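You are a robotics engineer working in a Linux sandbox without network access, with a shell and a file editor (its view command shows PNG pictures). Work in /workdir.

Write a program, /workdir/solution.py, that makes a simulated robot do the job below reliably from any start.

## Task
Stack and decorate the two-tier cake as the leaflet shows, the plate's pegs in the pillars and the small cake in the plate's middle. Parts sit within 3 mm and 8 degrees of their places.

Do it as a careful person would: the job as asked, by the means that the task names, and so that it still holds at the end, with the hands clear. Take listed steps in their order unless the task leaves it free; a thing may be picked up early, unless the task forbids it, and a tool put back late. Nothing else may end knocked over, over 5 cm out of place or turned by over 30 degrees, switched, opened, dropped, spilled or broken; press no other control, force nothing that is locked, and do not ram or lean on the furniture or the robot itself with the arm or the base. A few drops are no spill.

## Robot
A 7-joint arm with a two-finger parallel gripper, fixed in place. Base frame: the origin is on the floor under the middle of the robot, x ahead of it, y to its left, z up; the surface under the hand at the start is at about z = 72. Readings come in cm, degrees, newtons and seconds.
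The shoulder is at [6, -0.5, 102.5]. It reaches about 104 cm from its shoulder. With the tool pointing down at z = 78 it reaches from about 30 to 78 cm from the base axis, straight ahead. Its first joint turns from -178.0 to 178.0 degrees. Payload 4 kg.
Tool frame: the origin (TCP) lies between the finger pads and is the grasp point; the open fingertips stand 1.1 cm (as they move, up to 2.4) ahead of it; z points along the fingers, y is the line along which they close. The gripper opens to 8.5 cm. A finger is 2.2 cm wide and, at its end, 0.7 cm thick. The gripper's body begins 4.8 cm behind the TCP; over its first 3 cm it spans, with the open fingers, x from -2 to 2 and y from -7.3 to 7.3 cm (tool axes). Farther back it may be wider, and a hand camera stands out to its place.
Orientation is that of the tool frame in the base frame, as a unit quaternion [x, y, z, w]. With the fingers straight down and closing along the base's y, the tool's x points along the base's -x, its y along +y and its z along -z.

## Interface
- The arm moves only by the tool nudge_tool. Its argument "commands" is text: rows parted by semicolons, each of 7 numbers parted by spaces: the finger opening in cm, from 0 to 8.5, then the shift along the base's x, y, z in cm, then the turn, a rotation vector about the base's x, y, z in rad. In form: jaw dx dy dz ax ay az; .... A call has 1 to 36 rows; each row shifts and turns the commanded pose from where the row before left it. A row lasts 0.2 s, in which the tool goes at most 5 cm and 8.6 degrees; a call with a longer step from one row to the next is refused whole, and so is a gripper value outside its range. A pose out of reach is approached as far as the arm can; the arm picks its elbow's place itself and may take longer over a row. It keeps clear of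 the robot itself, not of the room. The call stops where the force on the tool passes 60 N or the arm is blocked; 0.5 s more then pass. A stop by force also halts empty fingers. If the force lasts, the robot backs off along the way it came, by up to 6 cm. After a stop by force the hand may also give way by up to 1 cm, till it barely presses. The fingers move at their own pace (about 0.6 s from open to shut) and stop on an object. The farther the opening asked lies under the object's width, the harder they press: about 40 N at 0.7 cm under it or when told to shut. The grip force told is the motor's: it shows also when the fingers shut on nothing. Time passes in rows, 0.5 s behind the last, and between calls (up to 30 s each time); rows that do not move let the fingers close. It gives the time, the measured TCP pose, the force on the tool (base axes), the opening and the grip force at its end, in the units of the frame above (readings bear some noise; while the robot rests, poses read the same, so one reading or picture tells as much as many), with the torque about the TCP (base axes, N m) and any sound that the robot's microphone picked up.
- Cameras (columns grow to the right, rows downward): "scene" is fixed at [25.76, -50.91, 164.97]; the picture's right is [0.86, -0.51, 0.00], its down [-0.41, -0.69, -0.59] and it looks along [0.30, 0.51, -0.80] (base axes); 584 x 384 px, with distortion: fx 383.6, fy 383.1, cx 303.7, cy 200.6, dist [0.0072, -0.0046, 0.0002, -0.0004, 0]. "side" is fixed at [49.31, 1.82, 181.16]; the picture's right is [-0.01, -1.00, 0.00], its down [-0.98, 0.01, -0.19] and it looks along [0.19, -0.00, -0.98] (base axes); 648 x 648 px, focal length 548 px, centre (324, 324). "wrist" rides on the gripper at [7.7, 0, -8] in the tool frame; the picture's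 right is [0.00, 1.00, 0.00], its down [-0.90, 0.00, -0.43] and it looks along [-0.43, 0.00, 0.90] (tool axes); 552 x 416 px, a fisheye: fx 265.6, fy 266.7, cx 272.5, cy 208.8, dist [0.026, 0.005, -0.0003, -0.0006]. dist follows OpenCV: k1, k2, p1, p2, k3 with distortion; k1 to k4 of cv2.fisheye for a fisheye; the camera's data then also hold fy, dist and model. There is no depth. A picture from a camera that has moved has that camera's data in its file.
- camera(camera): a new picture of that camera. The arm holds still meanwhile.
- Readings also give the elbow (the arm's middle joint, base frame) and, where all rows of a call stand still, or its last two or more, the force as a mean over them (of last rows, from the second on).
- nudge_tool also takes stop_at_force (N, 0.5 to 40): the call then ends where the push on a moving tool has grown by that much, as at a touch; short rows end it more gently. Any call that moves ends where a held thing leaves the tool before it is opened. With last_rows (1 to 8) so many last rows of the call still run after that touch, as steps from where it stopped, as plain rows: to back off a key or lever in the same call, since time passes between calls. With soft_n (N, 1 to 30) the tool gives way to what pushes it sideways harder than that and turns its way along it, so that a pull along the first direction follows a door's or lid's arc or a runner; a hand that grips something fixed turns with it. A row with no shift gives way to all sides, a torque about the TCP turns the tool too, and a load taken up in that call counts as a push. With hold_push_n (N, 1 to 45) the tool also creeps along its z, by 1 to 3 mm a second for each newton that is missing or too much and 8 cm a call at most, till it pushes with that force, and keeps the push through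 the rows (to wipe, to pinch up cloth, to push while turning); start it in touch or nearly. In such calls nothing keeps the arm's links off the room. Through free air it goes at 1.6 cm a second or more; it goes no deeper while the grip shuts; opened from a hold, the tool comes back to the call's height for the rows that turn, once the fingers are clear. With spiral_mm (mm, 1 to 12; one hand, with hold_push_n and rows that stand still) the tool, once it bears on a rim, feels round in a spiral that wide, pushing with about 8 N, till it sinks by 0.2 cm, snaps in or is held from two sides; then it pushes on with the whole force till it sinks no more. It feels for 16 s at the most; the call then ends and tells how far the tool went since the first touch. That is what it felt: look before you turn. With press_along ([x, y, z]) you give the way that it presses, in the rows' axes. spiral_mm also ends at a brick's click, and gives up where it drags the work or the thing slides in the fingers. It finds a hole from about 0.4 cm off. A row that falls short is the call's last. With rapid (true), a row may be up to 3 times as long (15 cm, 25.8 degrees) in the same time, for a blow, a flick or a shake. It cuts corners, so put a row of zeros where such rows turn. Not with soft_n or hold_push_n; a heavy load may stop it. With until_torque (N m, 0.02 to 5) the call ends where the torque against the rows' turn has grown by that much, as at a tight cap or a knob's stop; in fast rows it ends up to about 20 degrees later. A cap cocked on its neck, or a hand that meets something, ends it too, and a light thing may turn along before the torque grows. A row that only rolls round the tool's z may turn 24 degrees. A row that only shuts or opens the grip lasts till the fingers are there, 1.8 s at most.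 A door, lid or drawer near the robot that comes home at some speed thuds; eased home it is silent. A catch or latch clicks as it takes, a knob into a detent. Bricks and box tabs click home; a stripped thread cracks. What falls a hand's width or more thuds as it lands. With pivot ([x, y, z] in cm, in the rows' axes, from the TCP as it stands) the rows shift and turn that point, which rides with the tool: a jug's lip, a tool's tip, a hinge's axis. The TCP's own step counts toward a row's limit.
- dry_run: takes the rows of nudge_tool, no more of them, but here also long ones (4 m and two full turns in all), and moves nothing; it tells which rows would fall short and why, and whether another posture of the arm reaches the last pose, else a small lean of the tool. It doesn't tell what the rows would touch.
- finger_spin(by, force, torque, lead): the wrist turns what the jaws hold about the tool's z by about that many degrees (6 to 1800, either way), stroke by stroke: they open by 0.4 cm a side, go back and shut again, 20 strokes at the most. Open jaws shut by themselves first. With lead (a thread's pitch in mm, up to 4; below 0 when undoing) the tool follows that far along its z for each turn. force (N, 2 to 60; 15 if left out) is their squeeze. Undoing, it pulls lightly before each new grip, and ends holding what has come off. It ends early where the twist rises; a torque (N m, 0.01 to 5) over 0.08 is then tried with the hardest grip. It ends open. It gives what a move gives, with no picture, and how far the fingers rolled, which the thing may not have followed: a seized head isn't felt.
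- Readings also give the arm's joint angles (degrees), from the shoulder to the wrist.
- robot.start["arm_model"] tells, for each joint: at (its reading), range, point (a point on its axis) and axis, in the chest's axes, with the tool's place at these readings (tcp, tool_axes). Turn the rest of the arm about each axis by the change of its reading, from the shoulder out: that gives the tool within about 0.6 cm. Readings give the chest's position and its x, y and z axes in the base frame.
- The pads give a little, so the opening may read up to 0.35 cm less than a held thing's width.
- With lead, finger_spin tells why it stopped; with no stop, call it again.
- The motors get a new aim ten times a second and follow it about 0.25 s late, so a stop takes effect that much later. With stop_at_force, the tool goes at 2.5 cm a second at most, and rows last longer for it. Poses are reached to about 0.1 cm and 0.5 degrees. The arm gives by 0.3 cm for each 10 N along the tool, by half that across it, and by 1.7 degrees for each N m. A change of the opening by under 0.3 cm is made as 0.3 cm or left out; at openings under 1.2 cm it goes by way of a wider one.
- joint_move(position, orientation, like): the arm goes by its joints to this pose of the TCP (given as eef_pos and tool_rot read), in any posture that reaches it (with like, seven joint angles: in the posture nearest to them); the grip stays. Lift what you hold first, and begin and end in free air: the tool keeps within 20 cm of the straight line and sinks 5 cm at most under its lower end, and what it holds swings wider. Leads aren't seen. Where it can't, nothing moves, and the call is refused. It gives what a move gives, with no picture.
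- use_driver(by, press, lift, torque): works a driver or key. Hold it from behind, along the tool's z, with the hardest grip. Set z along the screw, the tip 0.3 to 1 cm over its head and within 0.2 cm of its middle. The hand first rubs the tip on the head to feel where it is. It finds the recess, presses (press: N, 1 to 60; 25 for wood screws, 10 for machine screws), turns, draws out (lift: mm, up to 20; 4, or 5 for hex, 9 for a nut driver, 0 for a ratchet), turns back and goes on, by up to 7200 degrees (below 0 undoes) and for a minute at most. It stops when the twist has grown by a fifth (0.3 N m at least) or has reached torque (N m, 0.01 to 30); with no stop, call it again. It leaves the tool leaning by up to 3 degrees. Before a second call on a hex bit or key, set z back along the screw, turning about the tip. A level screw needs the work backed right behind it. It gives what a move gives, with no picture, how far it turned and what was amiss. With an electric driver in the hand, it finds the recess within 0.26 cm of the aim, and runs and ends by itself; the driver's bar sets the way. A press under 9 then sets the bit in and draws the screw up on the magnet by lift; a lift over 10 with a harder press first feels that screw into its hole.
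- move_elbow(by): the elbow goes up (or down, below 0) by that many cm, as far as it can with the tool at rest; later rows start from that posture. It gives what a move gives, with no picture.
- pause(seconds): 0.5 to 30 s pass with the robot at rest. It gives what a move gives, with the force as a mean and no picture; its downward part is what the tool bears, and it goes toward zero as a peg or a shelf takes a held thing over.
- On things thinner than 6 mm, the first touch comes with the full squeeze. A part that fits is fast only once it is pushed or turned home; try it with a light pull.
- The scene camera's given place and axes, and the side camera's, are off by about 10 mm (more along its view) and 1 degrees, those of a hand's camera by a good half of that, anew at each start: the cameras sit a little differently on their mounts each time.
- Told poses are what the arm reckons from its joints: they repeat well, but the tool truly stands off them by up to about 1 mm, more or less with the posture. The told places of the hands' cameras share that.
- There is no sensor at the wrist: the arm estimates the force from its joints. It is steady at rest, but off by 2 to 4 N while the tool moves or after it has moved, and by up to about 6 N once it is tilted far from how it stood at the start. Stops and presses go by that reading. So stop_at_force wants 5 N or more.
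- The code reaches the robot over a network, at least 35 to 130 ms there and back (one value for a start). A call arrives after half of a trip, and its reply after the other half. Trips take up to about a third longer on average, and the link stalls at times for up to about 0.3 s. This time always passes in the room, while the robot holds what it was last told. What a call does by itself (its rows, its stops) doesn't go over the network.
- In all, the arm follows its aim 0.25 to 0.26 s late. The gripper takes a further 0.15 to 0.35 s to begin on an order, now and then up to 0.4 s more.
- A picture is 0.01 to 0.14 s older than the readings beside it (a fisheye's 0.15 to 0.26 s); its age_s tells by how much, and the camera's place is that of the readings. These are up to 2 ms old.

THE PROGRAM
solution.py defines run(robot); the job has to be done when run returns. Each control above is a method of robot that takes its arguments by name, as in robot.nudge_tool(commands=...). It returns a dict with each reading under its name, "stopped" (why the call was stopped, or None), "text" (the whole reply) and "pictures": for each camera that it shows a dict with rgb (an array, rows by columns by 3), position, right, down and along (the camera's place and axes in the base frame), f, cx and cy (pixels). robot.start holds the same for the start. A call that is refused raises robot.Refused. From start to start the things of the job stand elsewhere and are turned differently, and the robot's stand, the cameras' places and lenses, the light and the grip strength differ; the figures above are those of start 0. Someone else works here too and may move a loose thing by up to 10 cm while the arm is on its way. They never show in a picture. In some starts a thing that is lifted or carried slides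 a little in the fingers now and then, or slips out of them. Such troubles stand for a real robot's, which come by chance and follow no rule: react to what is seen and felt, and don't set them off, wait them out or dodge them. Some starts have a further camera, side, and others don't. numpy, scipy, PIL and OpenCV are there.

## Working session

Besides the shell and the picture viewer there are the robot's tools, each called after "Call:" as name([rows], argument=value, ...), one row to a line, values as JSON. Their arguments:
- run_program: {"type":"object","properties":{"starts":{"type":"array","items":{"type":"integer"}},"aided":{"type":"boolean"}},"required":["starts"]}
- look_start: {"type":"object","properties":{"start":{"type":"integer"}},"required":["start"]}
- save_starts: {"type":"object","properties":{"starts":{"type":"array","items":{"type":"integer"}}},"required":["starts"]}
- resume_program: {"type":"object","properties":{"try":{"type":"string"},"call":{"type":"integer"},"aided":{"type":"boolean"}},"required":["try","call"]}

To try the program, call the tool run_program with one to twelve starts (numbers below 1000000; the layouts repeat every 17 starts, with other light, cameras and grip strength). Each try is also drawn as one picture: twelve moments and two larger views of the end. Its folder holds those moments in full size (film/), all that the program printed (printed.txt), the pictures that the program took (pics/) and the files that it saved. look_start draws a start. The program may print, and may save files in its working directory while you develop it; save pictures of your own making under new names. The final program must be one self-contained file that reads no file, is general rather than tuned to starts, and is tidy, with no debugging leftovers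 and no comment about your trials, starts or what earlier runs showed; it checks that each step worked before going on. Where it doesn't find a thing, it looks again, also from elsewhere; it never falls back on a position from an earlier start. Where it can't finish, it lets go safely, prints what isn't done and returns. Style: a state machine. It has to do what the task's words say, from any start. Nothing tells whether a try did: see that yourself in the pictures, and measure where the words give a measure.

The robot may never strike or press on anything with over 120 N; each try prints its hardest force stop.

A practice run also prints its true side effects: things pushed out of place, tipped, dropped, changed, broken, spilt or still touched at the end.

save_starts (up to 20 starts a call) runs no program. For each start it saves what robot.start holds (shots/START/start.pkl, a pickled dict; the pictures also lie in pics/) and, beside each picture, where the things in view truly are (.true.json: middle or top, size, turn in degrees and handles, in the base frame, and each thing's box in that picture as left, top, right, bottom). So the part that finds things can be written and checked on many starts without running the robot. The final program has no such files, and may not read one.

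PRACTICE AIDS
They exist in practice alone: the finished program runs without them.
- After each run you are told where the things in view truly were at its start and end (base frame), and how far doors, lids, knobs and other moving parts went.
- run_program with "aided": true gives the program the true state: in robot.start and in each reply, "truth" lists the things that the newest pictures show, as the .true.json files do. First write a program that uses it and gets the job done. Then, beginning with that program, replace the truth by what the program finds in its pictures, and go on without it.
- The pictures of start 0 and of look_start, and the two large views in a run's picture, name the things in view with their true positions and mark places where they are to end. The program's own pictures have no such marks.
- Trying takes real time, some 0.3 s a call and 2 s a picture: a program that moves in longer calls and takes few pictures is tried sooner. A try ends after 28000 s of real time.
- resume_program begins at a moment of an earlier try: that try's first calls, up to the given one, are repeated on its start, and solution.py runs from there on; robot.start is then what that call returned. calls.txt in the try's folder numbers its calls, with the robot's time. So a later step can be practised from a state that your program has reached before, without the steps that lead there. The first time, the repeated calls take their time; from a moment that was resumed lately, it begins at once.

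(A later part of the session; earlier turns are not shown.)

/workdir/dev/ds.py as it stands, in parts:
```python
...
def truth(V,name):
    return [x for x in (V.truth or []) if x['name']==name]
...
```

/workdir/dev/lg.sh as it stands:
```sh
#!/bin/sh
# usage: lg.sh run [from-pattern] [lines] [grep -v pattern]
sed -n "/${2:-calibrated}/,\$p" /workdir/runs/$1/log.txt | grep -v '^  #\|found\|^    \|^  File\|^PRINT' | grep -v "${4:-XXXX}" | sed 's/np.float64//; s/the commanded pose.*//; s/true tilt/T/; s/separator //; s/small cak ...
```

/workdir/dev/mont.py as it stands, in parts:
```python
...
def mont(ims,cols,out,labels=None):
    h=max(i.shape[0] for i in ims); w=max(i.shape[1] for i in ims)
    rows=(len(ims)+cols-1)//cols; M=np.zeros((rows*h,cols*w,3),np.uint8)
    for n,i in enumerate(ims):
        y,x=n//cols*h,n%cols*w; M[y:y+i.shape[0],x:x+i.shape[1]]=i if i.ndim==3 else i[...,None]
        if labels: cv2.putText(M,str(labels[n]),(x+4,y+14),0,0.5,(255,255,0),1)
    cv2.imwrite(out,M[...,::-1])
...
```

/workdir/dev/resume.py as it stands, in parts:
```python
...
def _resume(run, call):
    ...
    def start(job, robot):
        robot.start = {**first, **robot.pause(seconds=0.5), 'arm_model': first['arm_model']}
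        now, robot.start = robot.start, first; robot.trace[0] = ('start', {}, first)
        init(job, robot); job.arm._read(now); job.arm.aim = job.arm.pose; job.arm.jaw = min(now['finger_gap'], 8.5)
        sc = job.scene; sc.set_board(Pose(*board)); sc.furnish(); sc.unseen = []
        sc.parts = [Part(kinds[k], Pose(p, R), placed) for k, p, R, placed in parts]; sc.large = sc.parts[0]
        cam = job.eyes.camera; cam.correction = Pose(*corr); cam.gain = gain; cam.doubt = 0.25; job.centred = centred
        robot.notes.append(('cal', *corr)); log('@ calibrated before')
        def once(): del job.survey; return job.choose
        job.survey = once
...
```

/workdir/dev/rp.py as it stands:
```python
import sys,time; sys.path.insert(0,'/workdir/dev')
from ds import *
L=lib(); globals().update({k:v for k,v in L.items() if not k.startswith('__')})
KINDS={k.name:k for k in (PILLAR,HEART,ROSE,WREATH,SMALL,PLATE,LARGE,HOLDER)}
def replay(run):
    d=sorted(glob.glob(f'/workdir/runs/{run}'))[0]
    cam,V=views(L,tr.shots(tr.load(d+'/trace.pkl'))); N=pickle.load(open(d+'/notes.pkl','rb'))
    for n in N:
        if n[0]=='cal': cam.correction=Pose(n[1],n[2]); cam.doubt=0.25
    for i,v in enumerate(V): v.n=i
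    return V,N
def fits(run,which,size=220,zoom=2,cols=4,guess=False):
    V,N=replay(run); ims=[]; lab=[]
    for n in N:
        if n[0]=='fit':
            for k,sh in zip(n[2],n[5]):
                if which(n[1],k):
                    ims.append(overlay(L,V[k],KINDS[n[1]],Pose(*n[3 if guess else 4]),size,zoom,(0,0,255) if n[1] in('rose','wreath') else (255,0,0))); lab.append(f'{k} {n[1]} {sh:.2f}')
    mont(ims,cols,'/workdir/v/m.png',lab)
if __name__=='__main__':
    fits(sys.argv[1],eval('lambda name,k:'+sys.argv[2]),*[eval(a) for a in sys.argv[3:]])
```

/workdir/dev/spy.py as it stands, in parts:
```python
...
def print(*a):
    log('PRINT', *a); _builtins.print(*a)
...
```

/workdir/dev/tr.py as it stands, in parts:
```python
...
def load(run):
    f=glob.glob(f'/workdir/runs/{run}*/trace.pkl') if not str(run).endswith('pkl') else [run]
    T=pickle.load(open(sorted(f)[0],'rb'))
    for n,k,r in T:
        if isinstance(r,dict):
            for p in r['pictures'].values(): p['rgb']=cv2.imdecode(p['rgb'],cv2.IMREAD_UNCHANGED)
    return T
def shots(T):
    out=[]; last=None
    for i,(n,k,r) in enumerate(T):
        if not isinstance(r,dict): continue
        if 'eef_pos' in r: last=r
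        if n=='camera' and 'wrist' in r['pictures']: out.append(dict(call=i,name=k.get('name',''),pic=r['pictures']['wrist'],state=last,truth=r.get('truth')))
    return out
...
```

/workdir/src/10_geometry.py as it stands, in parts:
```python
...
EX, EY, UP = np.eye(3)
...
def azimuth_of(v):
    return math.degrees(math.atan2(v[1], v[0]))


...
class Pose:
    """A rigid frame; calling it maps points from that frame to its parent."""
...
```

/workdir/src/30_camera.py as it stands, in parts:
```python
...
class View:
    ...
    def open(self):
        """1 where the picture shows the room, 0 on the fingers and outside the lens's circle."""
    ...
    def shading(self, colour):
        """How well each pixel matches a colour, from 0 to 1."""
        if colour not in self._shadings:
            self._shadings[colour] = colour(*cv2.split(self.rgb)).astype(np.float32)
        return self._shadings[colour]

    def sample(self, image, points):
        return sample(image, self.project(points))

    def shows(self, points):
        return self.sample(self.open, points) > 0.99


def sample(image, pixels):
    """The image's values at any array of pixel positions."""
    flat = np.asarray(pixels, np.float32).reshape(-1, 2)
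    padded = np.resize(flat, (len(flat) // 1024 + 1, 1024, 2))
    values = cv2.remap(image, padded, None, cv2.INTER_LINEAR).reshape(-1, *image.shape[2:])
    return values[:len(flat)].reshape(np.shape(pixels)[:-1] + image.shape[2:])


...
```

Call:
run_program(starts=[0,9,12,13,15,16], aided=true)

```text
start 0: the program ran to its end; ended at 1104 s after 780 calls; force stops 0; side effects: none; picture: runs/039_start0/film.png
truly, at the start (base frame, cm): large iced cake middle [72.5, -3.7, 76.8], turned -4.0 degrees; cake pillar middle [70.9, 10.8, 74.1], turned 157.0 degrees; cake pillar middle [68.9, 21.9, 74.1], turned -133.0 degrees; cake pillar middle [57.8, -6.9, 74.1], turned -88.0 degrees; cake pillar middle [52.1, -4.7, 74.1], turned 131.0 degrees; sugar rose middle [59.0, -26.9, 75.3], turned 50.0 degrees; separator plate middle [50.0, 21.4, 73.7], turned -135.0 degrees; small iced cake middle [58.4, -39.5, 75.6], turned -118.0 degrees; sugar wreath middle [73.0, -36.6, 73.6], turned 149.0 degrees; heart topper middle [52.2, -19.8, 73.7], turned 122.0 degrees
truly, at the end (base frame, cm): large iced cake middle [72.7, -3.3, 76.8], turned -4.0 degrees; cake pillar middle [75.8, -7.0, 82.7], turned 153.0 degrees; cake pillar middle [76.3, -0.2, 82.7], turned 47.0 degrees; cake pillar middle [69.5, 0.2, 82.7], turned 93.0 degrees; cake pillar middle [69.1, -6.5, 82.7], turned 78.0 degrees; sugar rose middle [72.7, -3.4, 81.0], turned 117.0 degrees; separator plate middle [72.7, -3.3, 86.4], turned 176.0 degrees; small iced cake middle [72.8, -3.3, 89.8], turned -146.0 degrees; sugar wreath middle [72.8, -3.4, 93.1], turned 165.0 degrees; heart topper middle [72.8, -3.4, 94.2], turned 86.0 degrees; two-tier cake leaflet middle [95.7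, 3.1, 100.5], turned -93.0 degrees; green prep board middle [64.5, -2.7, 73.6], turned -90.0 degrees
truly, parts that move: pasta roller crank turns from 0 (shut) to 360 (open) degrees: -0 at the start, -0 to -0 on the way, -0 at the end; pasta roller front roll turns from 0 (shut) to 360 (open) degrees: 0 at the start, 0 to 0 on the way, 0 at the end; pasta roller back roll turns from 0 (shut) to 360 (open) degrees: -0 at the start, -0 to -0 on the way, -0 at the end; cooking apple basket slides from 0 (shut) to 250 (open) mm: 0 at the start, 0 to 0 on the way, 0 at the end
The cake is stacked and decorated.

start 9: the program ran to its end; ended at 1612 s after 1092 calls; force stops 0; side effects: none; picture: runs/039_start9/film.png
truly, at the start (base frame, cm): large iced cake middle [57.5, -2.5, 76.8], turned -90.0 degrees; cake pillar middle [68.5, 29.0, 77.2], turned -90.0 degrees; cake pillar middle [62.6, 31.7, 74.0], turned -156.0 degrees; cake pillar middle [64.3, 18.2, 74.1], turned 150.0 degrees; cake pillar middle [69.5, 15.4, 74.1], turned -59.0 degrees; sugar rose middle [69.0, -27.9, 75.3], turned -109.0 degrees; separator plate middle [50.7, 21.1, 73.7], turned 166.0 degrees; small iced cake middle [43.1, -29.1, 75.6], turned -174.0 degrees; sugar wreath middle [68.2, -35.6, 73.6], turned -180.0 degrees; heart topper middle [63.8, -22.7, 73.7], turned 171.0 degrees; green prep board middle [59.0, -2.5, 73.6], turned -90.0 degrees
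truly, at the end (base frame, cm): large iced cake middle [57.5, -2.5, 76.8], turned -90.0 degrees; cake pillar middle [60.9, 0.9, 82.7], turned -120.0 degrees; cake pillar middle [60.9, -5.8, 82.7], turned 125.0 degrees; cake pillar middle [54.1, -5.8, 82.7], turned 114.0 degrees; cake pillar middle [54.1, 0.9, 82.7], turned 60.0 degrees; sugar rose middle [57.5, -2.5, 81.0], turned -39.0 degrees; separator plate middle [62.2, 23.5, 73.7], turned 168.0 degrees; small iced cake middle [43.1, -29.1, 75.6], turned -174.0 degrees; sugar wreath middle [68.2, -35.6, 73.6], turned -180.0 degrees; heart topper middle [63.8, -22.7, 73.7], turned 171.0 degrees; green prep board middle [59.0, -2.5, 73.6], turned -90.0 degrees; two-tier cake leaflet middle [93.3, 4.9, 100.6], turned -85.0 degrees; pasta roller crank middle [90.3, -29.5, 92.8], turned to -0.0 degrees (shut 0.0, open 360.0)
truly, parts that move: pasta roller crank turns from 0 (shut) to 360 (open) degrees: -0 at the start, -0 to -0 on the way, -0 at the end; pasta roller front roll turns from 0 (shut) to 360 (open) degrees: 0 at the start, 0 to 0 on the way, 0 at the end; pasta roller back roll turns from 0 (shut) to 360 (open) degrees: -0 at the start, -0 to -0 on the way, -0 at the end
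Setback: the arm refuses a move.
Setback: the fingers missed the plate.
Setback: the pegs do not go into the pillars.
Setback: the pegs do not go into the pillars.
Not done: separator plate, small cake, wreath, heart.

start 12: the program ran to its end; ended at 1542 s after 1083 calls; force stops 0; side effects: none; picture: runs/039_start12/film.png
truly, at the start (base frame, cm): large iced cake middle [61.5, -6.4, 76.8], turned -93.0 degrees; cake pillar middle [66.9, 9.5, 74.1], turned 156.0 degrees; cake pillar middle [71.5, 17.5, 74.1], turned -37.0 degrees; cake pillar middle [73.7, 12.4, 77.2], turned -93.0 degrees; cake pillar middle [71.0, 7.4, 74.1], turned 8.0 degrees; sugar rose middle [49.0, -28.6, 75.3], turned -24.0 degrees; separator plate middle [53.1, 15.0, 73.7], turned -117.0 degrees; small iced cake middle [59.9, -38.1, 75.6], turned -99.0 degrees; sugar wreath middle [70.5, -32.0, 73.6], turned -93.0 degrees; heart topper middle [65.0, -23.3, 73.7], turned 121.0 degrees; sugared doughnut middle [62.8, -61.9, 88.8]
truly, at the end (base frame, cm): large iced cake middle [61.6, -6.4, 76.8], turned -94.0 degrees; cake pillar middle [57.9, -9.7, 82.7], turned 20.0 degrees; cake pillar middle [65.1, -3.3, 82.7], turned 65.0 degrees; cake pillar middle [64.7, -10.0, 82.7], turned -49.0 degrees; cake pillar middle [58.4, -2.9, 82.7], turned 64.0 degrees; sugar rose middle [61.6, -6.5, 81.0], turned -6.0 degrees; separator plate middle [61.5, -6.5, 86.4], turned 176.0 degrees; small iced cake middle [59.9, -38.1, 75.6], turned -99.0 degrees; sugar wreath middle [70.5, -32.0, 73.6], turned -93.0 degrees; heart topper middle [61.5, 14.8, 73.7], turned 90.0 degrees; green prep board middle [63.0, -6.5, 73.6], turned -93.0 degrees; pasta roller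 crank middle [95.3, -29.5, 92.8], turned to -0.0 degrees (shut 0.0, open 360.0); two-tier cake leaflet middle [99.5, 3.7, 100.7], turned -95.0 degrees
truly, parts that move: pasta roller crank turns from 0 (shut) to 360 (open) degrees: -0 at the start, -0 to -0 on the way, -0 at the end; pasta roller back roll turns from 0 (shut) to 360 (open) degrees: -0 at the start, -0 to -0 on the way, -0 at the end; cooking apple basket slides from 0 (shut) to 250 (open) mm: 0 at the start, 0 to 0 on the way, 0 at the end
Setback: the fingers met something beside the pillar.
Setback: the fingers met something beside the pillar.
Setback: the hand met something beside the small cake.
Setback: the hand met something beside the small cake.
Setback: the hand met something beside the small cake.
Setback: the hand met something beside the small cake.
Setback: the hand met something beside the small cake.
Setback: the hand met something beside the small cake.
Setback: the hand met something beside the small cake.
Setback: the hand met something beside the small cake.
Setback: the hand met something beside the small cake.
Setback: the hand met something beside the small cake.
Not done: small cake, wreath, heart.

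start 13: the program ran to its end; ended at 1263 s after 848 calls; force stops 0; side effects: none; picture: runs/039_start13/film.png
truly, at the start (base frame, cm): large iced cake middle [54.2, -9.8, 76.8], turned 150.0 degrees; cake pillar middle [36.7, 6.7, 74.1], turned 92.0 degrees; cake pillar middle [59.4, 15.4, 77.2], turned -89.0 degrees; cake pillar middle [54.7, 15.8, 74.1], turned 3.0 degrees; cake pillar middle [36.3, 2.5, 74.1], turned -72.0 degrees; sugar rose middle [43.4, -29.2, 75.3], turned -36.0 degrees; separator plate middle [39.0, 19.9, 73.7], turned -20.0 degrees; small iced cake middle [35.0, -42.1, 75.6], turned -135.0 degrees; sugar wreath middle [59.8, -34.3, 73.6], turned -173.0 degrees; heart topper middle [52.9, -39.1, 73.7], turned -18.0 degrees; green prep board middle [48.7, -10.3, 73.6], turned -89.0 degrees; sugared doughnut middle [47.8, -66.9, 88.8]; sugared doughnut middle [57.0, -67.1, 88.8]
truly, at the end (base frame, cm): large iced cake middle [54.3, -9.8, 76.8], turned 150.0 degrees; cake pillar middle [53.0, -5.2, 82.7], turned 54.0 degrees; cake pillar middle [58.9, -8.5, 82.7], turned -150.0 degrees; cake pillar middle [55.6, -14.4, 82.7], turned 97.0 degrees; cake pillar middle [49.7, -11.1, 82.7], turned 98.0 degrees; sugar rose middle [54.2, -9.8, 81.0], turned -23.0 degrees; separator plate middle [54.4, -9.8, 86.4], turned -29.0 degrees; small iced cake middle [54.3, -9.8, 89.8], turned -142.0 degrees; sugar wreath middle [54.4, -9.9, 93.1], turned -135.0 degrees; heart topper middle [54.3, -9.8, 94.2], turned 151.0 degrees; two-tier cake leaflet middle [82.5, -1.7, 100.6], turned -89.0 degrees; green prep board middle [48.7, -10.3, 73.6], turned -89.0 degrees
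truly, parts that move: pasta roller crank turns from 0 (shut) to 360 (open) degrees: -0 at the start, -0 to -0 on the way, -0 at the end; pasta roller front roll turns from 0 (shut) to 360 (open) degrees: 0 at the start, 0 to 0 on the way, 0 at the end; pasta roller back roll turns from 0 (shut) to 360 (open) degrees: -0 at the start, -0 to -0 on the way, -0 at the end; cooking apple basket slides from 0 (shut) to 250 (open) mm: 0 at the start, 0 to 0 on the way, 0 at the end
Setback: the pillar does not go in.
Setback: the small cake is not seen on the plate.
Setback: the arm refuses a move.
Setback: the small cake is not seen on the plate.
Setback: the small cake is not seen on the plate.
Setback: the arm refuses a move.
The cake is stacked and decorated.

start 15: the program ran to its end; ended at 1558 s after 1111 calls; force stops 0; side effects: none; picture: runs/039_start15/film.png
truly, at the start (base frame, cm): large iced cake middle [57.5, 2.5, 76.8], turned -90.0 degrees; cake pillar middle [68.0, 28.1, 74.1], turned 20.0 degrees; cake pillar middle [68.4, 36.4, 74.1], turned -85.0 degrees; cake pillar middle [62.4, 22.6, 74.1], turned -66.0 degrees; cake pillar middle [61.8, 31.8, 74.1], turned -77.0 degrees; sugar rose middle [56.5, -34.2, 74.3], turned -107.0 degrees; separator plate middle [44.4, 29.5, 73.7], turned -132.0 degrees; small iced cake middle [48.2, -24.8, 75.6], turned -7.0 degrees; sugar wreath middle [63.8, -22.4, 73.6], turned -126.0 degrees; heart topper middle [69.1, -30.5, 73.7], turned -88.0 degrees; green prep board middle [59.0, 2.5, 73.6], turned -90.0 degrees
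truly, at the end (base frame, cm): large iced cake middle [57.8, 2.8, 76.8], turned -90.0 degrees; cake pillar middle [54.4, -0.7, 82.7], turned -85.0 degrees; cake pillar middle [54.4, 6.1, 82.7], turned 172.0 degrees; cake pillar middle [61.2, -0.6, 82.7], turned 106.0 degrees; cake pillar middle [61.2, 6.2, 82.7], turned 33.0 degrees; sugar rose middle [57.8, 2.8, 81.0], turned -121.0 degrees; separator plate middle [57.9, 2.7, 86.4], turned -180.0 degrees; small iced cake middle [57.9, 2.8, 89.8], turned -3.0 degrees; sugar wreath middle [57.9, 2.9, 93.1], turned -114.0 degrees; heart topper middle [57.9, 2.8, 94.2], turned 180.0 degrees; green prep board middle [59.3, 2.9, 73.6], turned -90.0 degrees
truly, parts that move: pasta roller crank turns from 0 (shut) to 360 (open) degrees: -0 at the start, -0 to -0 on the way, -0 at the end; cooking apple basket slides from 0 (shut) to 250 (open) mm: 0 at the start, 0 to 0 on the way, 0 at the end; pasta roller front roll turns from 0 (shut) to 360 (open) degrees: 0 at the start, 0 to 0 on the way, 0 at the end; pasta roller back roll turns from 0 (shut) to 360 (open) degrees: -0 at the start, -0 to -0 on the way, -0 at the end
Setback: the rose has slid in the fingers.
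Setback: the pillar has slid in the fingers.
Setback: the plate has slipped out.
Setback: the plate and its pegs are not seen between the fingers.
Setback: the plate and its pegs are not seen between the fingers.
Setback: the plate and its pegs are not seen between the fingers.
Setback: the plate and its pegs are not seen between the fingers.
Setback: the small cake is not seen between the fingers.
Setback: the heart misses its hole.
The cake is stacked and decorated.

start 16: the program ran to its end; ended at 1179 s after 813 calls; force stops 0; side effects: none; picture: runs/039_start16/film.png
truly, at the start (base frame, cm): large iced cake middle [50.8, -10.6, 76.8], turned -91.0 degrees; cake pillar middle [51.4, 14.4, 74.1], turned 147.0 degrees; cake pillar middle [53.6, 22.8, 74.0], turned 175.0 degrees; cake pillar middle [59.2, 11.0, 74.1], turned 125.0 degrees; cake pillar middle [57.8, 22.2, 74.1], turned -8.0 degrees; sugar rose middle [58.3, -25.2, 75.3], turned 58.0 degrees; separator plate middle [39.8, 9.4, 73.7], turned 83.0 degrees; small iced cake middle [46.4, -39.3, 75.6], turned -55.0 degrees; sugar wreath middle [62.6, -43.8, 73.6], turned -52.0 degrees; heart topper middle [50.2, -29.7, 73.7], turned -92.0 degrees
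truly, at the end (base frame, cm): large iced cake middle [50.9, -10.4, 76.8], turned -91.0 degrees; cake pillar middle [54.3, -13.9, 82.7], turned 111.0 degrees; cake pillar middle [54.4, -7.1, 82.7], turned 41.0 degrees; cake pillar middle [47.6, -7.0, 82.7], turned 55.0 degrees; cake pillar middle [47.5, -13.8, 82.7], turned 152.0 degrees; sugar rose middle [50.9, -10.4, 81.0], turned 58.0 degrees; separator plate middle [51.0, -10.4, 86.4], turned 89.0 degrees; small iced cake middle [51.0, -10.4, 89.8], turned -60.0 degrees; sugar wreath middle [51.0, -10.5, 93.1], turned -27.0 degrees; heart topper middle [51.0, -10.5, 94.2], turned -1.0 degrees; green prep board middle [52.4, -10.4, 73.6], turned -91.0 degrees
truly, parts that move: pasta roller crank turns from 0 (shut) to 360 (open) degrees: -0 at the start, -0 to -0 on the way, -0 at the end; pasta roller front roll turns from 0 (shut) to 360 (open) degrees: 0 at the start, 0 to 0 on the way, 0 at the end; cooking apple basket slides from 0 (shut) to 250 (open) mm: 0 at the start, 0 to 0 on the way, 0 at the end
Setback: the pillar has slid in the fingers.
Setback: the small cake is not seen on the plate.
The cake is stacked and decorated.
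```

```bash
cd /workdir; sh dev/lg.sh 039_start9 "take separ" 130 "^  #|found|fit pil|NOT flat|fit large|choose" | cut -c1-200 | head -90
```

```text
== take plate [50.75 21.16 73.82] call 365 pic 55
fit plate pics [55, 56] shares [1. 1.] moved [-0.01 -0.07 0.03] turn 0.8 at [50.73 21.09 73.85] tilt 0 err [0.03 -0.01 0.15] T 0 yaw 166.0
fit plate pics [55, 56, 57] shares [0.99 0.99 0.79] moved [0.02 -0.05 0.11] turn 0.7 at [50.74 21.07 73.86] tilt 1 err [0.04 -0.03 0.16] T 0 yaw 166.0
creep left 0.06 (-5,0,0) (-5,2,2) (5,-3,2) [-0.1 0.1 2.7] None
hold plate [-0. -0.5 8.49] z [0. 1. 0.] x [0.77 0. 0.64] at [50.83 21.05 70.78] tilt 32 err [0.13 -0.05 -2.92] T 0 yaw 166.0 my yaw 4.5
== measure plate [50.72 21.1 73.75] call 388 pic 58
glide 330 1.27 [51.92 27.26 91.42] z [0.42 -0.49 -0.76] x [0.77 0.64 0.] q [52. 42. -0. 83. 42. 70. -33.]
disc 58 at [55.12 23.3 84.61] tilt 50 err [0.12 -0. 0.01] T 50 yaw 177.0 [-0.11 -0.02 0.]
fit plate pics [58] shares [0.96] moved [-0. -0. -0.] turn 0.6 at [55.12 23.3 84.6] tilt 50 err [0.12 -0. 0.] T 50 yaw 177.0
hold plate [-0.11 -0.52 8.49] z [-0. 1. 0.] x [0.82 0. -0.58] at [55.12 23.3 84.6] tilt 50 err [0.12 -0. 0.] T 50 yaw 177.0 my yaw 64.3
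== put plate [50.72 21.1 73.75] call 404 pic 59
glide None False [51.92 27.26 91.42] z [0.42 -0.49 -0.76] x [0.77 0.64 0.] q [52. 42. -0. 83. 42. 70. -33.]
== park plate [50.72 21.1 73.75] call 404 pic 59
glide 0 0.0 [45.76 27. 84.52] z [0.64 -0.77 0.] x [0.77 0.64 0.] q [76. 76. 13. 79. 56. 94. -62.]
== release plate [51.11 20.41 73.75] call 419 pic 59
== survey plate [51.11 20.41 73.75] call 423 pic 59
fit large cake pics [61, 64, 63, 60] shares [0.95 0.57 0.58 0.61] moved [-0.04 0.05 0.08] turn 0.0 at [57.49 -2.44 77.03] tilt 0 err [-0.01 0.06 0.23] T 0 yaw -90.0
== choose at 448
== take plate [51.37 20.16 73.81] call 450 pic 65
fit plate pics [65, 66] shares [1. 1.] moved [0.01 -0.05 0.01] turn 0.6 at [51.37 20.11 73.82] tilt 0 err [-0.03 0.01 0.12] T 0 yaw 165.0
fit plate pics [65, 66, 67] shares [0.99 0.98 0.88] moved [0.05 -0.03 0.11] turn 0.8 at [51.41 20.1 73.86] tilt 1 err [0.01 0. 0.16] T 0 yaw 165.0
creep left 0.05 (-7,-1,0) (4,-4,2) (4,3,-2) [1.2 -2.7 -0.8] None
hold plate [0. -0.5 8.49] z [0. 1. 0.] x [0.17 0. 0.98] at [51.48 20.19 70.76] tilt 32 err [0.08 0.09 -2.94] T 0 yaw 165.0 my yaw 2.3
== measure plate [51.38 20.13 73.75] call 478 pic 68
glide 298 1.45 [39.96 25.81 91.29] z [0.64 -0.1 -0.77] x [0.16 0.99 0.] q [64. 22. 0. 126. -112. -41. 140.]
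disc 68 at [44.89 25. 84.4] tilt 52 err [0.09 0.1 0.1] T 52 yaw 161.0 [-0.01 -0.11 0.01]
fit plate pics [68] shares [0.85] moved [-0. 0.01 0.] turn 0.2 at [44.89 25.01 84.4] tilt 52 err [0.09 0.11 0.1] T 52 yaw 161.0
hold plate [-0. -0.61 8.49] z [-0. 1. 0.03] x [1. -0. 0.09] at [44.89 25.01 84.4] tilt 52 err [0.09 0.11 0.1] T 52 yaw 161.0 my yaw 77.2
== put plate [51.38 20.13 73.75] call 494 pic 69
glide None False [39.96 25.81 91.29] z [0.64 -0.1 -0.77] x [0.16 0.99 0.] q [64. 22. 0. 126. -112. -41. 140.]
== park plate [51.38 20.13 73.75] call 494 pic 69
glide 0 0.0 [43.95 21.42 84.44] z [0.99 -0.17 -0.] x [0.17 0.99 -0.] q [83. 76. 10. 129. -86. -80. 65.]
== release plate [52.29 19.97 73.75] call 509 pic 69
== survey plate [52.29 19.97 73.75] call 513 pic 69
SETBACK the arm refuses a move
== recover plate [52.29 19.97 73.75] call 519 pic 69
== survey plate [52.29 19.97 73.75] call 519 pic 69
fit large cake pics [72, 71, 69, 70] shares [0.97 0.98 0.58 0.56] moved [-0.02 0. 0.07] turn 0.0 at [57.51 -2.48 77.02] tilt 0 err [0.01 0.02 0.22] T 0 yaw -90.0
== choose at 539
== take plate [52.71 19.76 73.84] call 545 pic 75
fit plate pics [75, 76] shares [1. 1.] moved [-0.01 -0.04 0.02] turn 0.9 at [52.7 19.72 73.86] tilt 0 err [0. 0.02 0.16] T 0 yaw 164.0
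fit plate pics [75, 76, 77] shares [1. 0.98 0.93] moved [0.04 -0.04 0.14] turn 1.0 at [52.74 19.71 73.89] tilt 1 err [0.04 0.01 0.19] T 0 yaw 164.0
creep left 0.10 (-4,2,-2) (9,-2,3) (-5,8,2) [1.1 -3.2 -0.4] None
hold plate [0. -0.5 8.49] z [0. 1. 0.] x [0.17 0. 0.98] at [52.75 19.68 70.79] tilt 32 err [0.05 -0.02 -2.91] T 0 yaw 164.0 my yaw 1.5
== measure plate [52.72 19.74 73.75] call 573 pic 78
glide 298 1.47 [40.04 25.88 91.36] z [0.63 -0.11 -0.76] x [0.18 0.98 0.] q [63. 22. -1. 125. -112. -43. 140.]
disc 78 at [45.11 24.99 84.59] tilt 50 err [0.11 0.09 0.09] T 50 yaw 161.0 [0. 0.08 0.]
fit plate pics [78] shares [0.92] moved [0.01 0.01 0.] turn 0.5 at [45.12 25.01 84.59] tilt 50 err [0.12 0.11 0.09] T 50 yaw 161.0
hold plate [0.02 -0.41 8.5] z [-0. 1. -0.] x [1. 0. 0.09] at [45.12 25.01 84.59] tilt 50 err [0.12 0.11 0.09] T 50 yaw 161.0 my yaw 76.2
== put plate [52.72 19.74 73.75] call 589 pic 79
glide None False [40.04 25.88 91.36] z [0.63 -0.11 -0.76] x [0.18 0.98 0.] q [63. 22. -1. 125. -112. -43. 140.]
== park plate [52.72 19.74 73.75] call 589 pic 79
glide 0 0.0 [45.29 21.05 84.54] z [0.98 -0.17 0.] x [0.17 0.98 0.01] q [81. 76. 10. 129. -84. -82. 64.]
== release plate [53.67 19.59 73.75] call 604 pic 79
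== survey plate [53.67 19.59 73.75] call 608 pic 79
fit large cake pics [81, 84, 83, 80] shares [0.93 0.57 0.53 0.58] moved [-0.03 0.07 0.1] turn 0.0 at [57.5 -2.41 77.05] tilt 0 err [0. 0.09 0.25] T 0 yaw -90.0
== choose at 629
== take plate [54.05 19.42 73.83] call 635 pic 85
fit plate pics [85, 86] shares [1. 1.] moved [-0.02 -0.03 -0.02] turn 0.4 at [54.03 19.39 73.81] tilt 0 err [0.03 -0.01 0.11] T 0 yaw 164.0
fit plate pics [85, 86, 87] shares [1. 0.96 0.86] moved [0.05 -0.02 0.11] turn 0.6 at [54.06 19.38 73.86] tilt 1 err [0.06 -0.02 0.16] T 0 yaw 164.0
creep left 0.11 (-6,6,3) (0,7,3) (6,-6,6) [0.2 -1.7 -0.8] None
SETBACK the fingers missed the plate
== recover plate [54.03 19.4 73.75] call 662 pic 88
== survey plate [54.03 19.4 73.75] call 663 pic 88
fit large cake pics [91, 90, 88, 89] shares [0.94 0.92 0.68 0.44] moved [0.01 0.01 0.1] turn 0.0 at [57.54 -2.48 77.05] tilt 0 err [0.04 0.02 0.25] T 0 yaw -90.0
== choose at 684
== take plate [60.99 24.23 73.93] call 690 pic 94
fit plate pics [94, 95] shares [1. 1.] moved [-0.01 -0.01 -0.1] turn 1.5 at [60.99 24.23 73.82] tilt 0 err [-0.01 0.03 0.12] T 0 yaw 164.0
fit plate pics [94, 95, 96] shares [1. 1. 0.88] moved [0.02 -0.03 0.11] turn 0.2 at [61. 24.21 73.86] tilt 0 err [-0. 0.01 0.16] T 0 yaw 164.0
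creep left 0.03 (3,4,1) (1,-2,5) (0,-1,3) [0.3 -2.4 1.6] None
hold plate [-0. -0.5 8.49] z [0. 1. 0.] x [0.77 0. 0.64] at [61.01 24.24 70.74] tilt 32 err [0.01 0.04 -2.96] T 0 yaw 164.0 my yaw 4.4
== measure plate [60.99 24.23 73.75] call 718 pic 97
glide 366 1.18 [55.9 31.06 91.28] z [0.42 -0.49 -0.77] x [0.77 0.64 0.01] q [49. 49. -4. 70. 44. 76. -29.]
disc 97 at [59.17 27.18 84.45] tilt 50 err [0.17 -0.12 0.05] T 50 yaw 176.0 [-0.02 0. 0.]
fit plate pics [97] shares [0.97] moved [-0.01 0.01 0.01] turn 0.8 at [59.16 27.19 84.46] tilt 50 err [0.16 -0.11 0.06] T 50 yaw 176.0
hold plate [-0.03 -0.5 8.48] z [-0. 1. 0.] x [0.83 0. -0.56] at [59.16 27.19 84.46] tilt 50 err [0.16 -0.11 0.06] T 50 yaw 176.0 my yaw 63.2
== put plate [60.99 24.23 73.75] call 734 pic 98
glide None False [55.9 31.06 91.28] z [0.42 -0.49 -0.77] x [0.77 0.64 0.01] q [49. 49. -4. 70. 44. 76. -29.]
== park plate [60.99 24.23 73.75] call 734 pic 98
glide 0 0.0 [56.1 30.04 84.51] z [0.65 -0.76 -0.] x [0.76 0.65 0.] q [67. 82. 14. 60. 63. 95. -50.]
== release plate [61.55 23.56 73.75] call 749 pic 98
== survey plate [61.55 23.56 73.75] call 753 pic 98
fit large cake pics [101, 100, 98, 99] shares [0.97 0.97 0.57 0.55] moved [-0.01 0.02 0.06] turn 0.0 at [57.52 -2.46 77.02] tilt 0 err [0.02 0.04 0.22] T 0 yaw -90.0
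== choose at 774
== take plate [61.69 23.3 73.89] call 780 pic 104
fit plate pics [104, 105] shares [1. 1.] moved [-0.02 -0.01 -0.08] turn 1.4 at [61.67 23.29 73.81] tilt 0 err [-0.03 0.09 0.11] T 0 yaw 164.0
fit plate pics [104, 105, 106] shares [0.99 0.97 0.82] moved [0.04 -0.04 0.13] turn 1.0 at [61.71 23.27 73.88] tilt 1 err [0.01 0.07 0.18] T 0 yaw 164.0
creep left 0.07 (-1,5,5) (2,3,3) (-2,-7,0) [1. -2.3 -1.] None
hold plate [0. -0.5 8.49] z [0. 1. 0.] x [0.17 0. 0.98] at [61.74 23.2 70.88] tilt 31 err [0.04 0. -2.82] T 0 yaw 164.0 my yaw 1.2
== measure plate [61.68 23.3 73.75] call 808 pic 107
```

```bash
cd /workdir && sh dev/lg.sh 039_start12 "take small" 12 "found|fit pil|NOT flat|fit large|choose|^  #" | cut -c1-200; grep -B3 "SETBACK the hand met" runs/039_start12/log.txt | cut -c1-130 | head -16
```

```text
== take small [59.76 -38.17 75.85] call 686 pic 101
fit small pics [101, 102] shares [0.98 0.94] moved [0.05 0.03 -0.15] turn 2.8 at [59.81 -38.14 75.7] tilt 1 err [-0.09 -0.04 0.1] T 0 yaw -99.0
fit small pics [101, 102, 103] shares [0.98 0.95 0.98] moved [0.01 0.01 0.04] turn 0.3 at [59.82 -38.14 75.69] tilt 0 err [-0.08 -0.04 0.09] T 0 yaw -99.0
SETBACK the hand met something beside the small
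== recover small [59.81 -38.15 75.65] call 701 pic 104
== survey small [59.81 -38.15 75.65] call 702 pic 104
fit large cake pics [107, 106, 104, 105] shares [0.96 0.94 0.64 0.43] moved [0. -0.05 0.02] turn 0.0 at [61.49 -6.51 76.92] tilt 0 err [-0.11 -0.11 0.12] T 0 yaw -94.0
== choose at 726
== take small [59.8 -38.1 75.71] call 728 pic 110
fit small pics [110, 111] shares [0.95 0.91] moved [0.02 -0.03 -0.02] turn 0.5 at [59.81 -38.13 75.69] tilt 1 err [-0.09 -0.03 0.09] T 0 yaw -99.0
fit small pics [110, 111, 112] shares [0.96 0.91 0.96] moved [0.02 0. 0.06] turn 1.1 at [59.83 -38.13 75.71] tilt 1 err [-0.07 -0.03 0.11] T 0 yaw -99.0
SETBACK the hand met something beside the small
@   fit small cake pics [101, 102, 103] shares [0.98 0.95 0.98] moved [0.01 0.01 0.04] turn 0.3 at [ 59.82 -38.14  75.69] tilt 0 e
  #699 nudge t=1025.9 p=[59.35, -43.13, 80.11] gap=8.53/0.1 F=[-1.0, 0.2, 0.2] 
  #700 nudge t=1027.6 p=[59.38, -43.18, 78.61] gap=8.53/0.1 F=[-1.6, 0.7, 1.2] stopped in row 6: the force on the tool changed by 
@ SETBACK the hand met something beside the small cake
--
@   fit small cake pics [110, 111, 112] shares [0.96 0.91 0.96] moved [0.02 0.   0.06] turn 1.1 at [ 59.83 -38.13  75.71] tilt 1 e
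  #741 nudge t=1083.5 p=[59.32, -43.13, 80.13] gap=8.53/0.0 F=[-1.0, 0.1, 0.1] 
  #742 nudge t=1085.2 p=[59.42, -43.21, 78.56] gap=8.53/0.1 F=[-0.7, -0.6, -0.3] stopped in row 6: the force on the tool changed b
@ SETBACK the hand met something beside the small cake
--
@   fit small cake pics [119, 120, 121] shares [0.99 0.95 0.98] moved [-0.    0.01  0.03] turn 0.7 at [ 59.82 -38.13  75.68] tilt 
  #783 nudge t=1139.2 p=[59.33, -43.09, 80.13] gap=8.53/0.0 F=[-0.8, 1.0, -0.1] 
  #784 nudge t=1140.9 p=[59.38, -43.09, 78.62] gap=8.53/0.1 F=[-0.8, 0.8, 0.7] stopped in row 6: the force on the tool changed by 
@ SETBACK the hand met something beside the small cake
--
@   fit small cake pics [128, 129, 130] shares [0.98 0.96 0.95] moved [0.02 0.01 0.03] turn 0.8 at [ 59.82 -38.14  75.68] tilt 1 e
```

```bash
cd /workdir && ls runs/039_start12/film | head -20; python3 - <<'E'
import sys; sys.path.insert(0,'dev')
from rp import *
S=tr.shots(tr.load('039_start12'))
ims=[S[i]['pic']['rgb'] for i in (101,102,103,108,109,0)]
mont(ims,3,'/workdir/v/m.png',[str(i) for i in (101,102,103,108,109,0)])
E
```

```text
00_0s.png
01_51s.png
02_100s.png
03_162s.png
04_254s.png
05_359s.png
06_561s.png
07_733s.png
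08_903s.png
09_1111s.png
10_1300s.png
11_1542s.png
```

View /workdir/v/m.png

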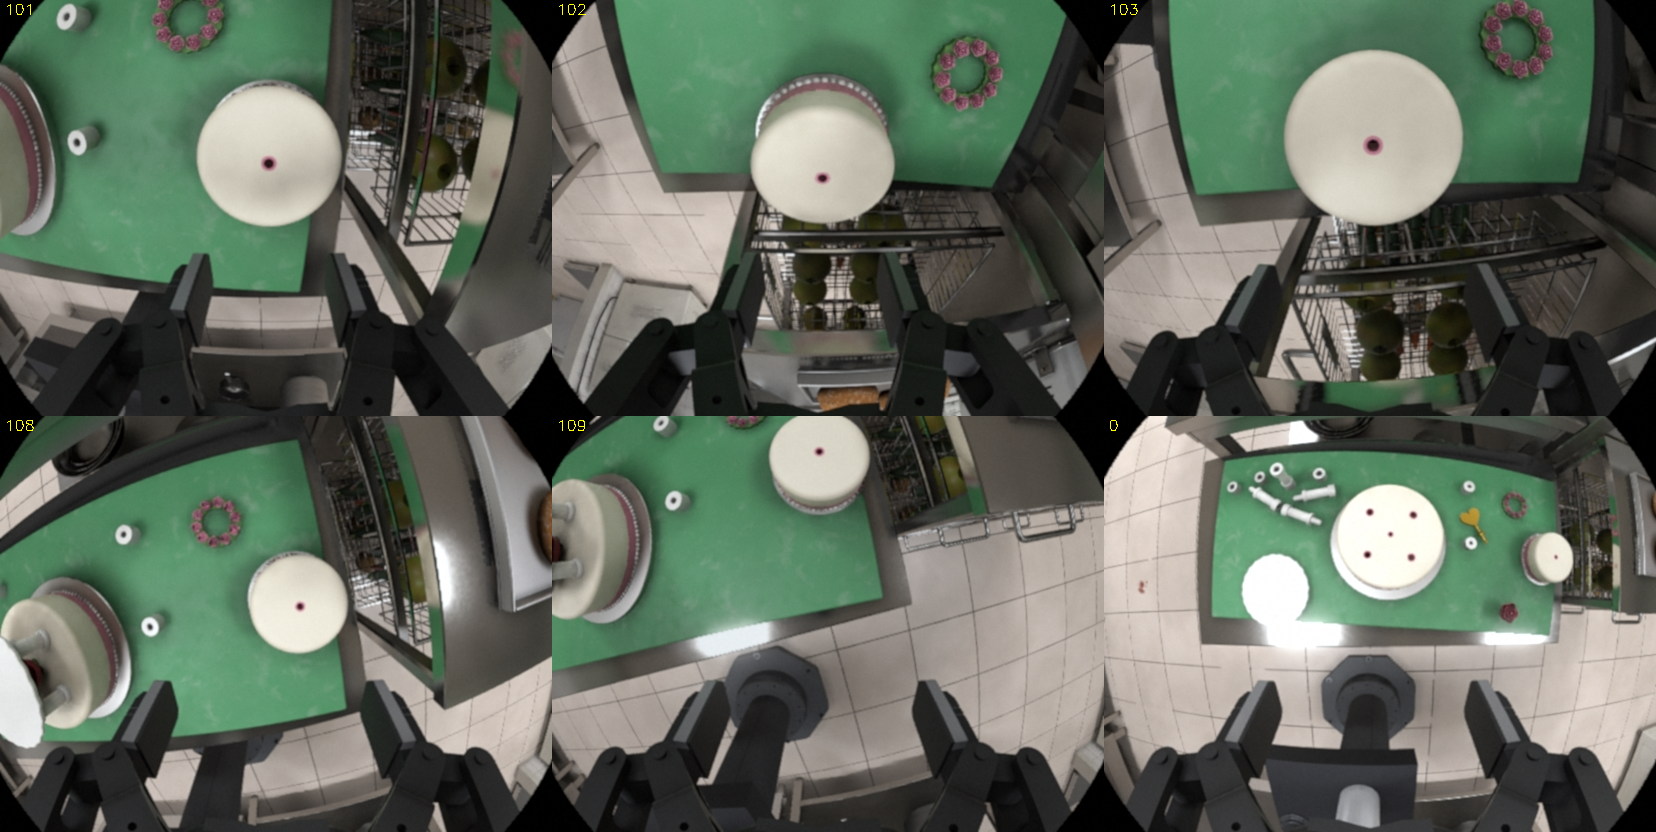

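```bash
cd /workdir && cat > /tmp/d.py <<'E'
import sys; sys.path.insert(0,'/workdir/dev')
from rp import *
ims=[];lab=[]
for run,idx in (('039_start12',(108,109,101)),('039_start0',None),('039_start13',None),('039_start16',None)):
    V,N=replay(run); st=[n for n in N if n[0]=='state'][0]; B=Pose(*st[2]); print(run,B.p,azimuth_of(B.x))
    for i in (idx or (5,)):
        v=V[i]; x=B.p[0]+np.arange(20,-25,-0.15); y=B.p[1]-np.arange(34,60,0.15)
        P=np.dstack([*np.meshgrid(x,y,indexing='ij'),np.full((len(x),len(y)),87.3)])
        im=np.clip(v.sample(v.rgb,P)*1.3,0,255).astype(np.uint8).copy(); im=cv2.resize(im,None,fx=1.5,fy=1.5)
        for d in (40,42.7,45): c=int((d-34)/0.1); im[::6,c]=(255,0,0)
        ims.append(im); lab.append(f'{run[4:]} {i}')
mont(ims,6,'/workdir/v/m.png',lab)
E
python3 /tmp/d.py
```

```text
039_start12 [63.01 -6.41 73.  ] -3.7108604418800137
039_start0 [64.36 -2.88 73.  ] -0.026486265248363117
039_start13 [ 48.83 -10.27  73.  ] 0.7558149045898989
039_start16 [ 52.29 -10.57  73.  ] -0.9672769943166932
```

View /workdir/v/m.png

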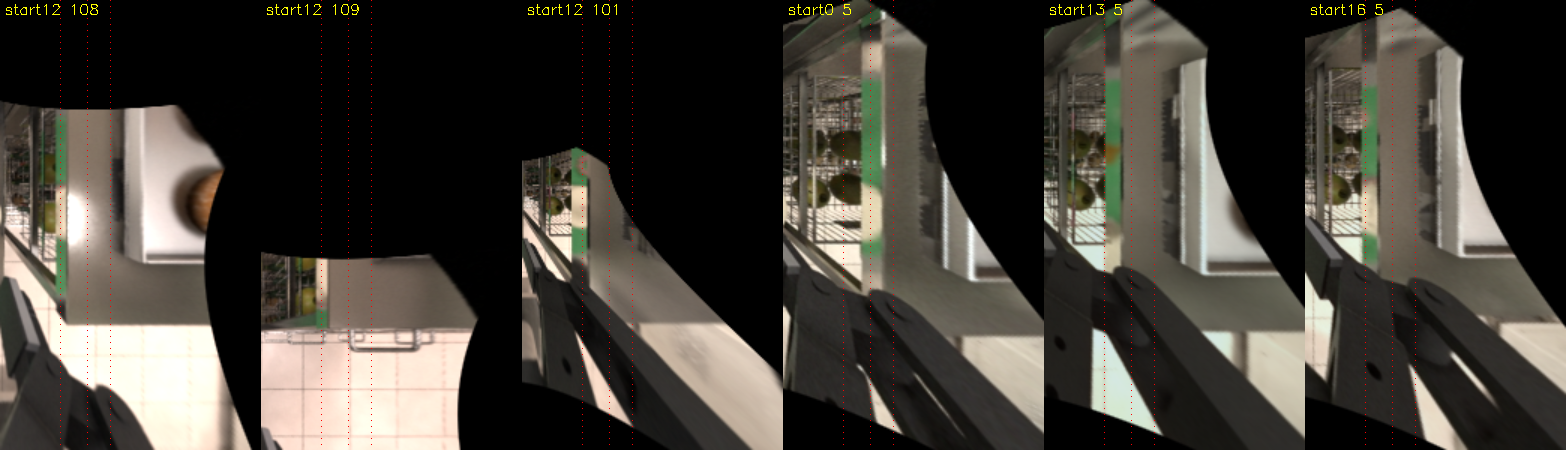

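```bash
cd /workdir && cat > /tmp/d.py <<'E'
import sys,json; sys.path.insert(0,'/workdir/dev')
from rp import *
ims=[];lab=[];ims2=[]
for k in range(17):
    f=[f for f in sorted(glob.glob(f'/workdir/runs/*_start{k}/notes.pkl')) if any(n[0]=='state' for n in pickle.load(open(f,'rb'))) and 'calibrated before' not in open(f[:-9]+'log.txt').read()]
    if not f: print(k,'none'); continue
    run=f[-1].split('/')[-2]; V,N=replay(run); st=[n for n in N if n[0]=='state'][0]; B=Pose(*st[2])
    d=np.arange(36,48,0.1); x=np.arange(-10,15,0.5)
    P=B.p+x[:,None,None]*EX-d[None,:,None]*EY+14.3*UP
    out=[]
    for v in V[1:7]:
        g=(v.sample(v.shading(is_green),P)*v.shows(P)).mean(0); out.append('%.1f/%.2f'%(d[g>0.12].max(initial=0),g.max()))
    cr=[t for v in V[:14] for t in truth(v,'pasta roller crank')][:1]; lf=[t for v in V[:14] for t in truth(v,'two-tier cake leaflet')][:1]
    print(run,B.p[:2],'%.1f'%azimuth_of(B.x),*out[2:],[(t['centre']-B.p)[:2] for t in cr+lf])
    v=V[0]; x=B.p[0]+np.arange(36,14,-0.1); y=B.p[1]+np.arange(15,-15,-0.1)
    P=np.dstack([*np.meshgrid(x,y,indexing='ij'),np.full((len(x),len(y)),88.5)])
    im=np.clip(v.sample(v.rgb,P)*1.3,0,255).astype(np.uint8).copy(); im[145,::6]=(255,0,0); ims.append(im); lab.append(str(k))
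mont(ims,5,'/workdir/v/m.png',lab)
E
python3 /tmp/d.py
```

```text
039_start0 [64.36 -2.88] -0.0 0.0/0.00 0.0/0.00 43.8/0.52 43.7/0.22 [array([ 30.94, -26.62]), array([31.34,  5.98])]
034_start1 [53.   -5.28] -1.7 0.0/0.00 0.0/0.00 41.6/0.43 41.5/0.30 [array([ 32.3 , -24.22]), array([35.7 , 13.58])]
034_start2 [46.7   1.39] 0.9 0.0/0.00 0.0/0.00 43.0/0.43 42.9/0.23 [array([ 33.6 , -25.89]), array([37.8 ,  8.91])]
034_start3 [54.07 -7.57] -0.1 0.0/0.00 0.0/0.00 44.2/0.65 44.0/0.37 [array([ 31.23, -26.93]), array([35.23,  9.57])]
032_start4 [62.44  1.87] 1.1 0.0/0.00 0.0/0.00 43.8/0.52 43.7/0.34 [array([ 32.86, -26.37]), array([35.56, 11.53])]
034_start5 [67.72 -6.58] -2.7 0.0/0.00 0.0/0.00 40.3/0.37 40.1/0.28 [array([ 32.58, -22.92]), array([34.08, 17.68])]
034_start6 [ 48.09 -14.18] 0.5 0.0/0.00 0.0/0.00 42.7/0.47 42.6/0.26 [array([ 32.21, -25.32]), array([35.11,  9.18])]
036_start7 [61.27  1.26] -0.7 0.0/0.00 0.0/0.00 43.0/0.66 43.0/0.38 [array([ 34.03, -25.76]), array([37.53,  7.44])]
036_start8 [49.1  -3.43] -1.9 0.0/0.00 0.0/0.00 43.4/0.64 43.3/0.35 [array([ 31.2 , -26.07]), array([33.3 , 13.63])]
039_start9 [59.02 -2.42] 0.1 0.0/0.00 0.0/0.00 44.5/0.58 44.4/0.44 [array([ 31.28, -27.08]), array([34.28,  7.32])]
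036_start10 [53.43 -0.31] 1.2 0.0/0.00 0.0/0.00 41.6/0.52 41.6/0.39 [array([ 31.87, -24.19]), array([35.17,  8.51])]
036_start11 [67.67 -8.3 ] 2.4 0.0/0.00 0.0/0.00 43.5/0.72 43.5/0.54 [array([ 32.63, -26.2 ]), array([33.03,  8.5 ])]
039_start12 [63.01 -6.41] -3.7 0.0/0.00 0.0/0.00 40.4/0.43 39.7/0.20 [array([ 32.29, -23.09]), array([36.49, 10.11])]
039_start13 [ 48.83 -10.27] 0.8 0.0/0.00 0.0/0.00 41.7/0.54 41.5/0.44 [array([ 31.47, -24.23]), array([33.67,  8.57])]
14 none
039_start15 [59.14  2.41] -0.0 0.0/0.00 0.0/0.00 44.3/0.50 44.2/0.34 [array([ 31.16, -26.91]), array([33.86, 12.59])]
039_start16 [ 52.29 -10.57] -1.0 0.0/0.00 0.0/0.00 41.2/0.41 41.1/0.28 [array([ 33.01, -23.93]), array([35.41, 10.77])]
```

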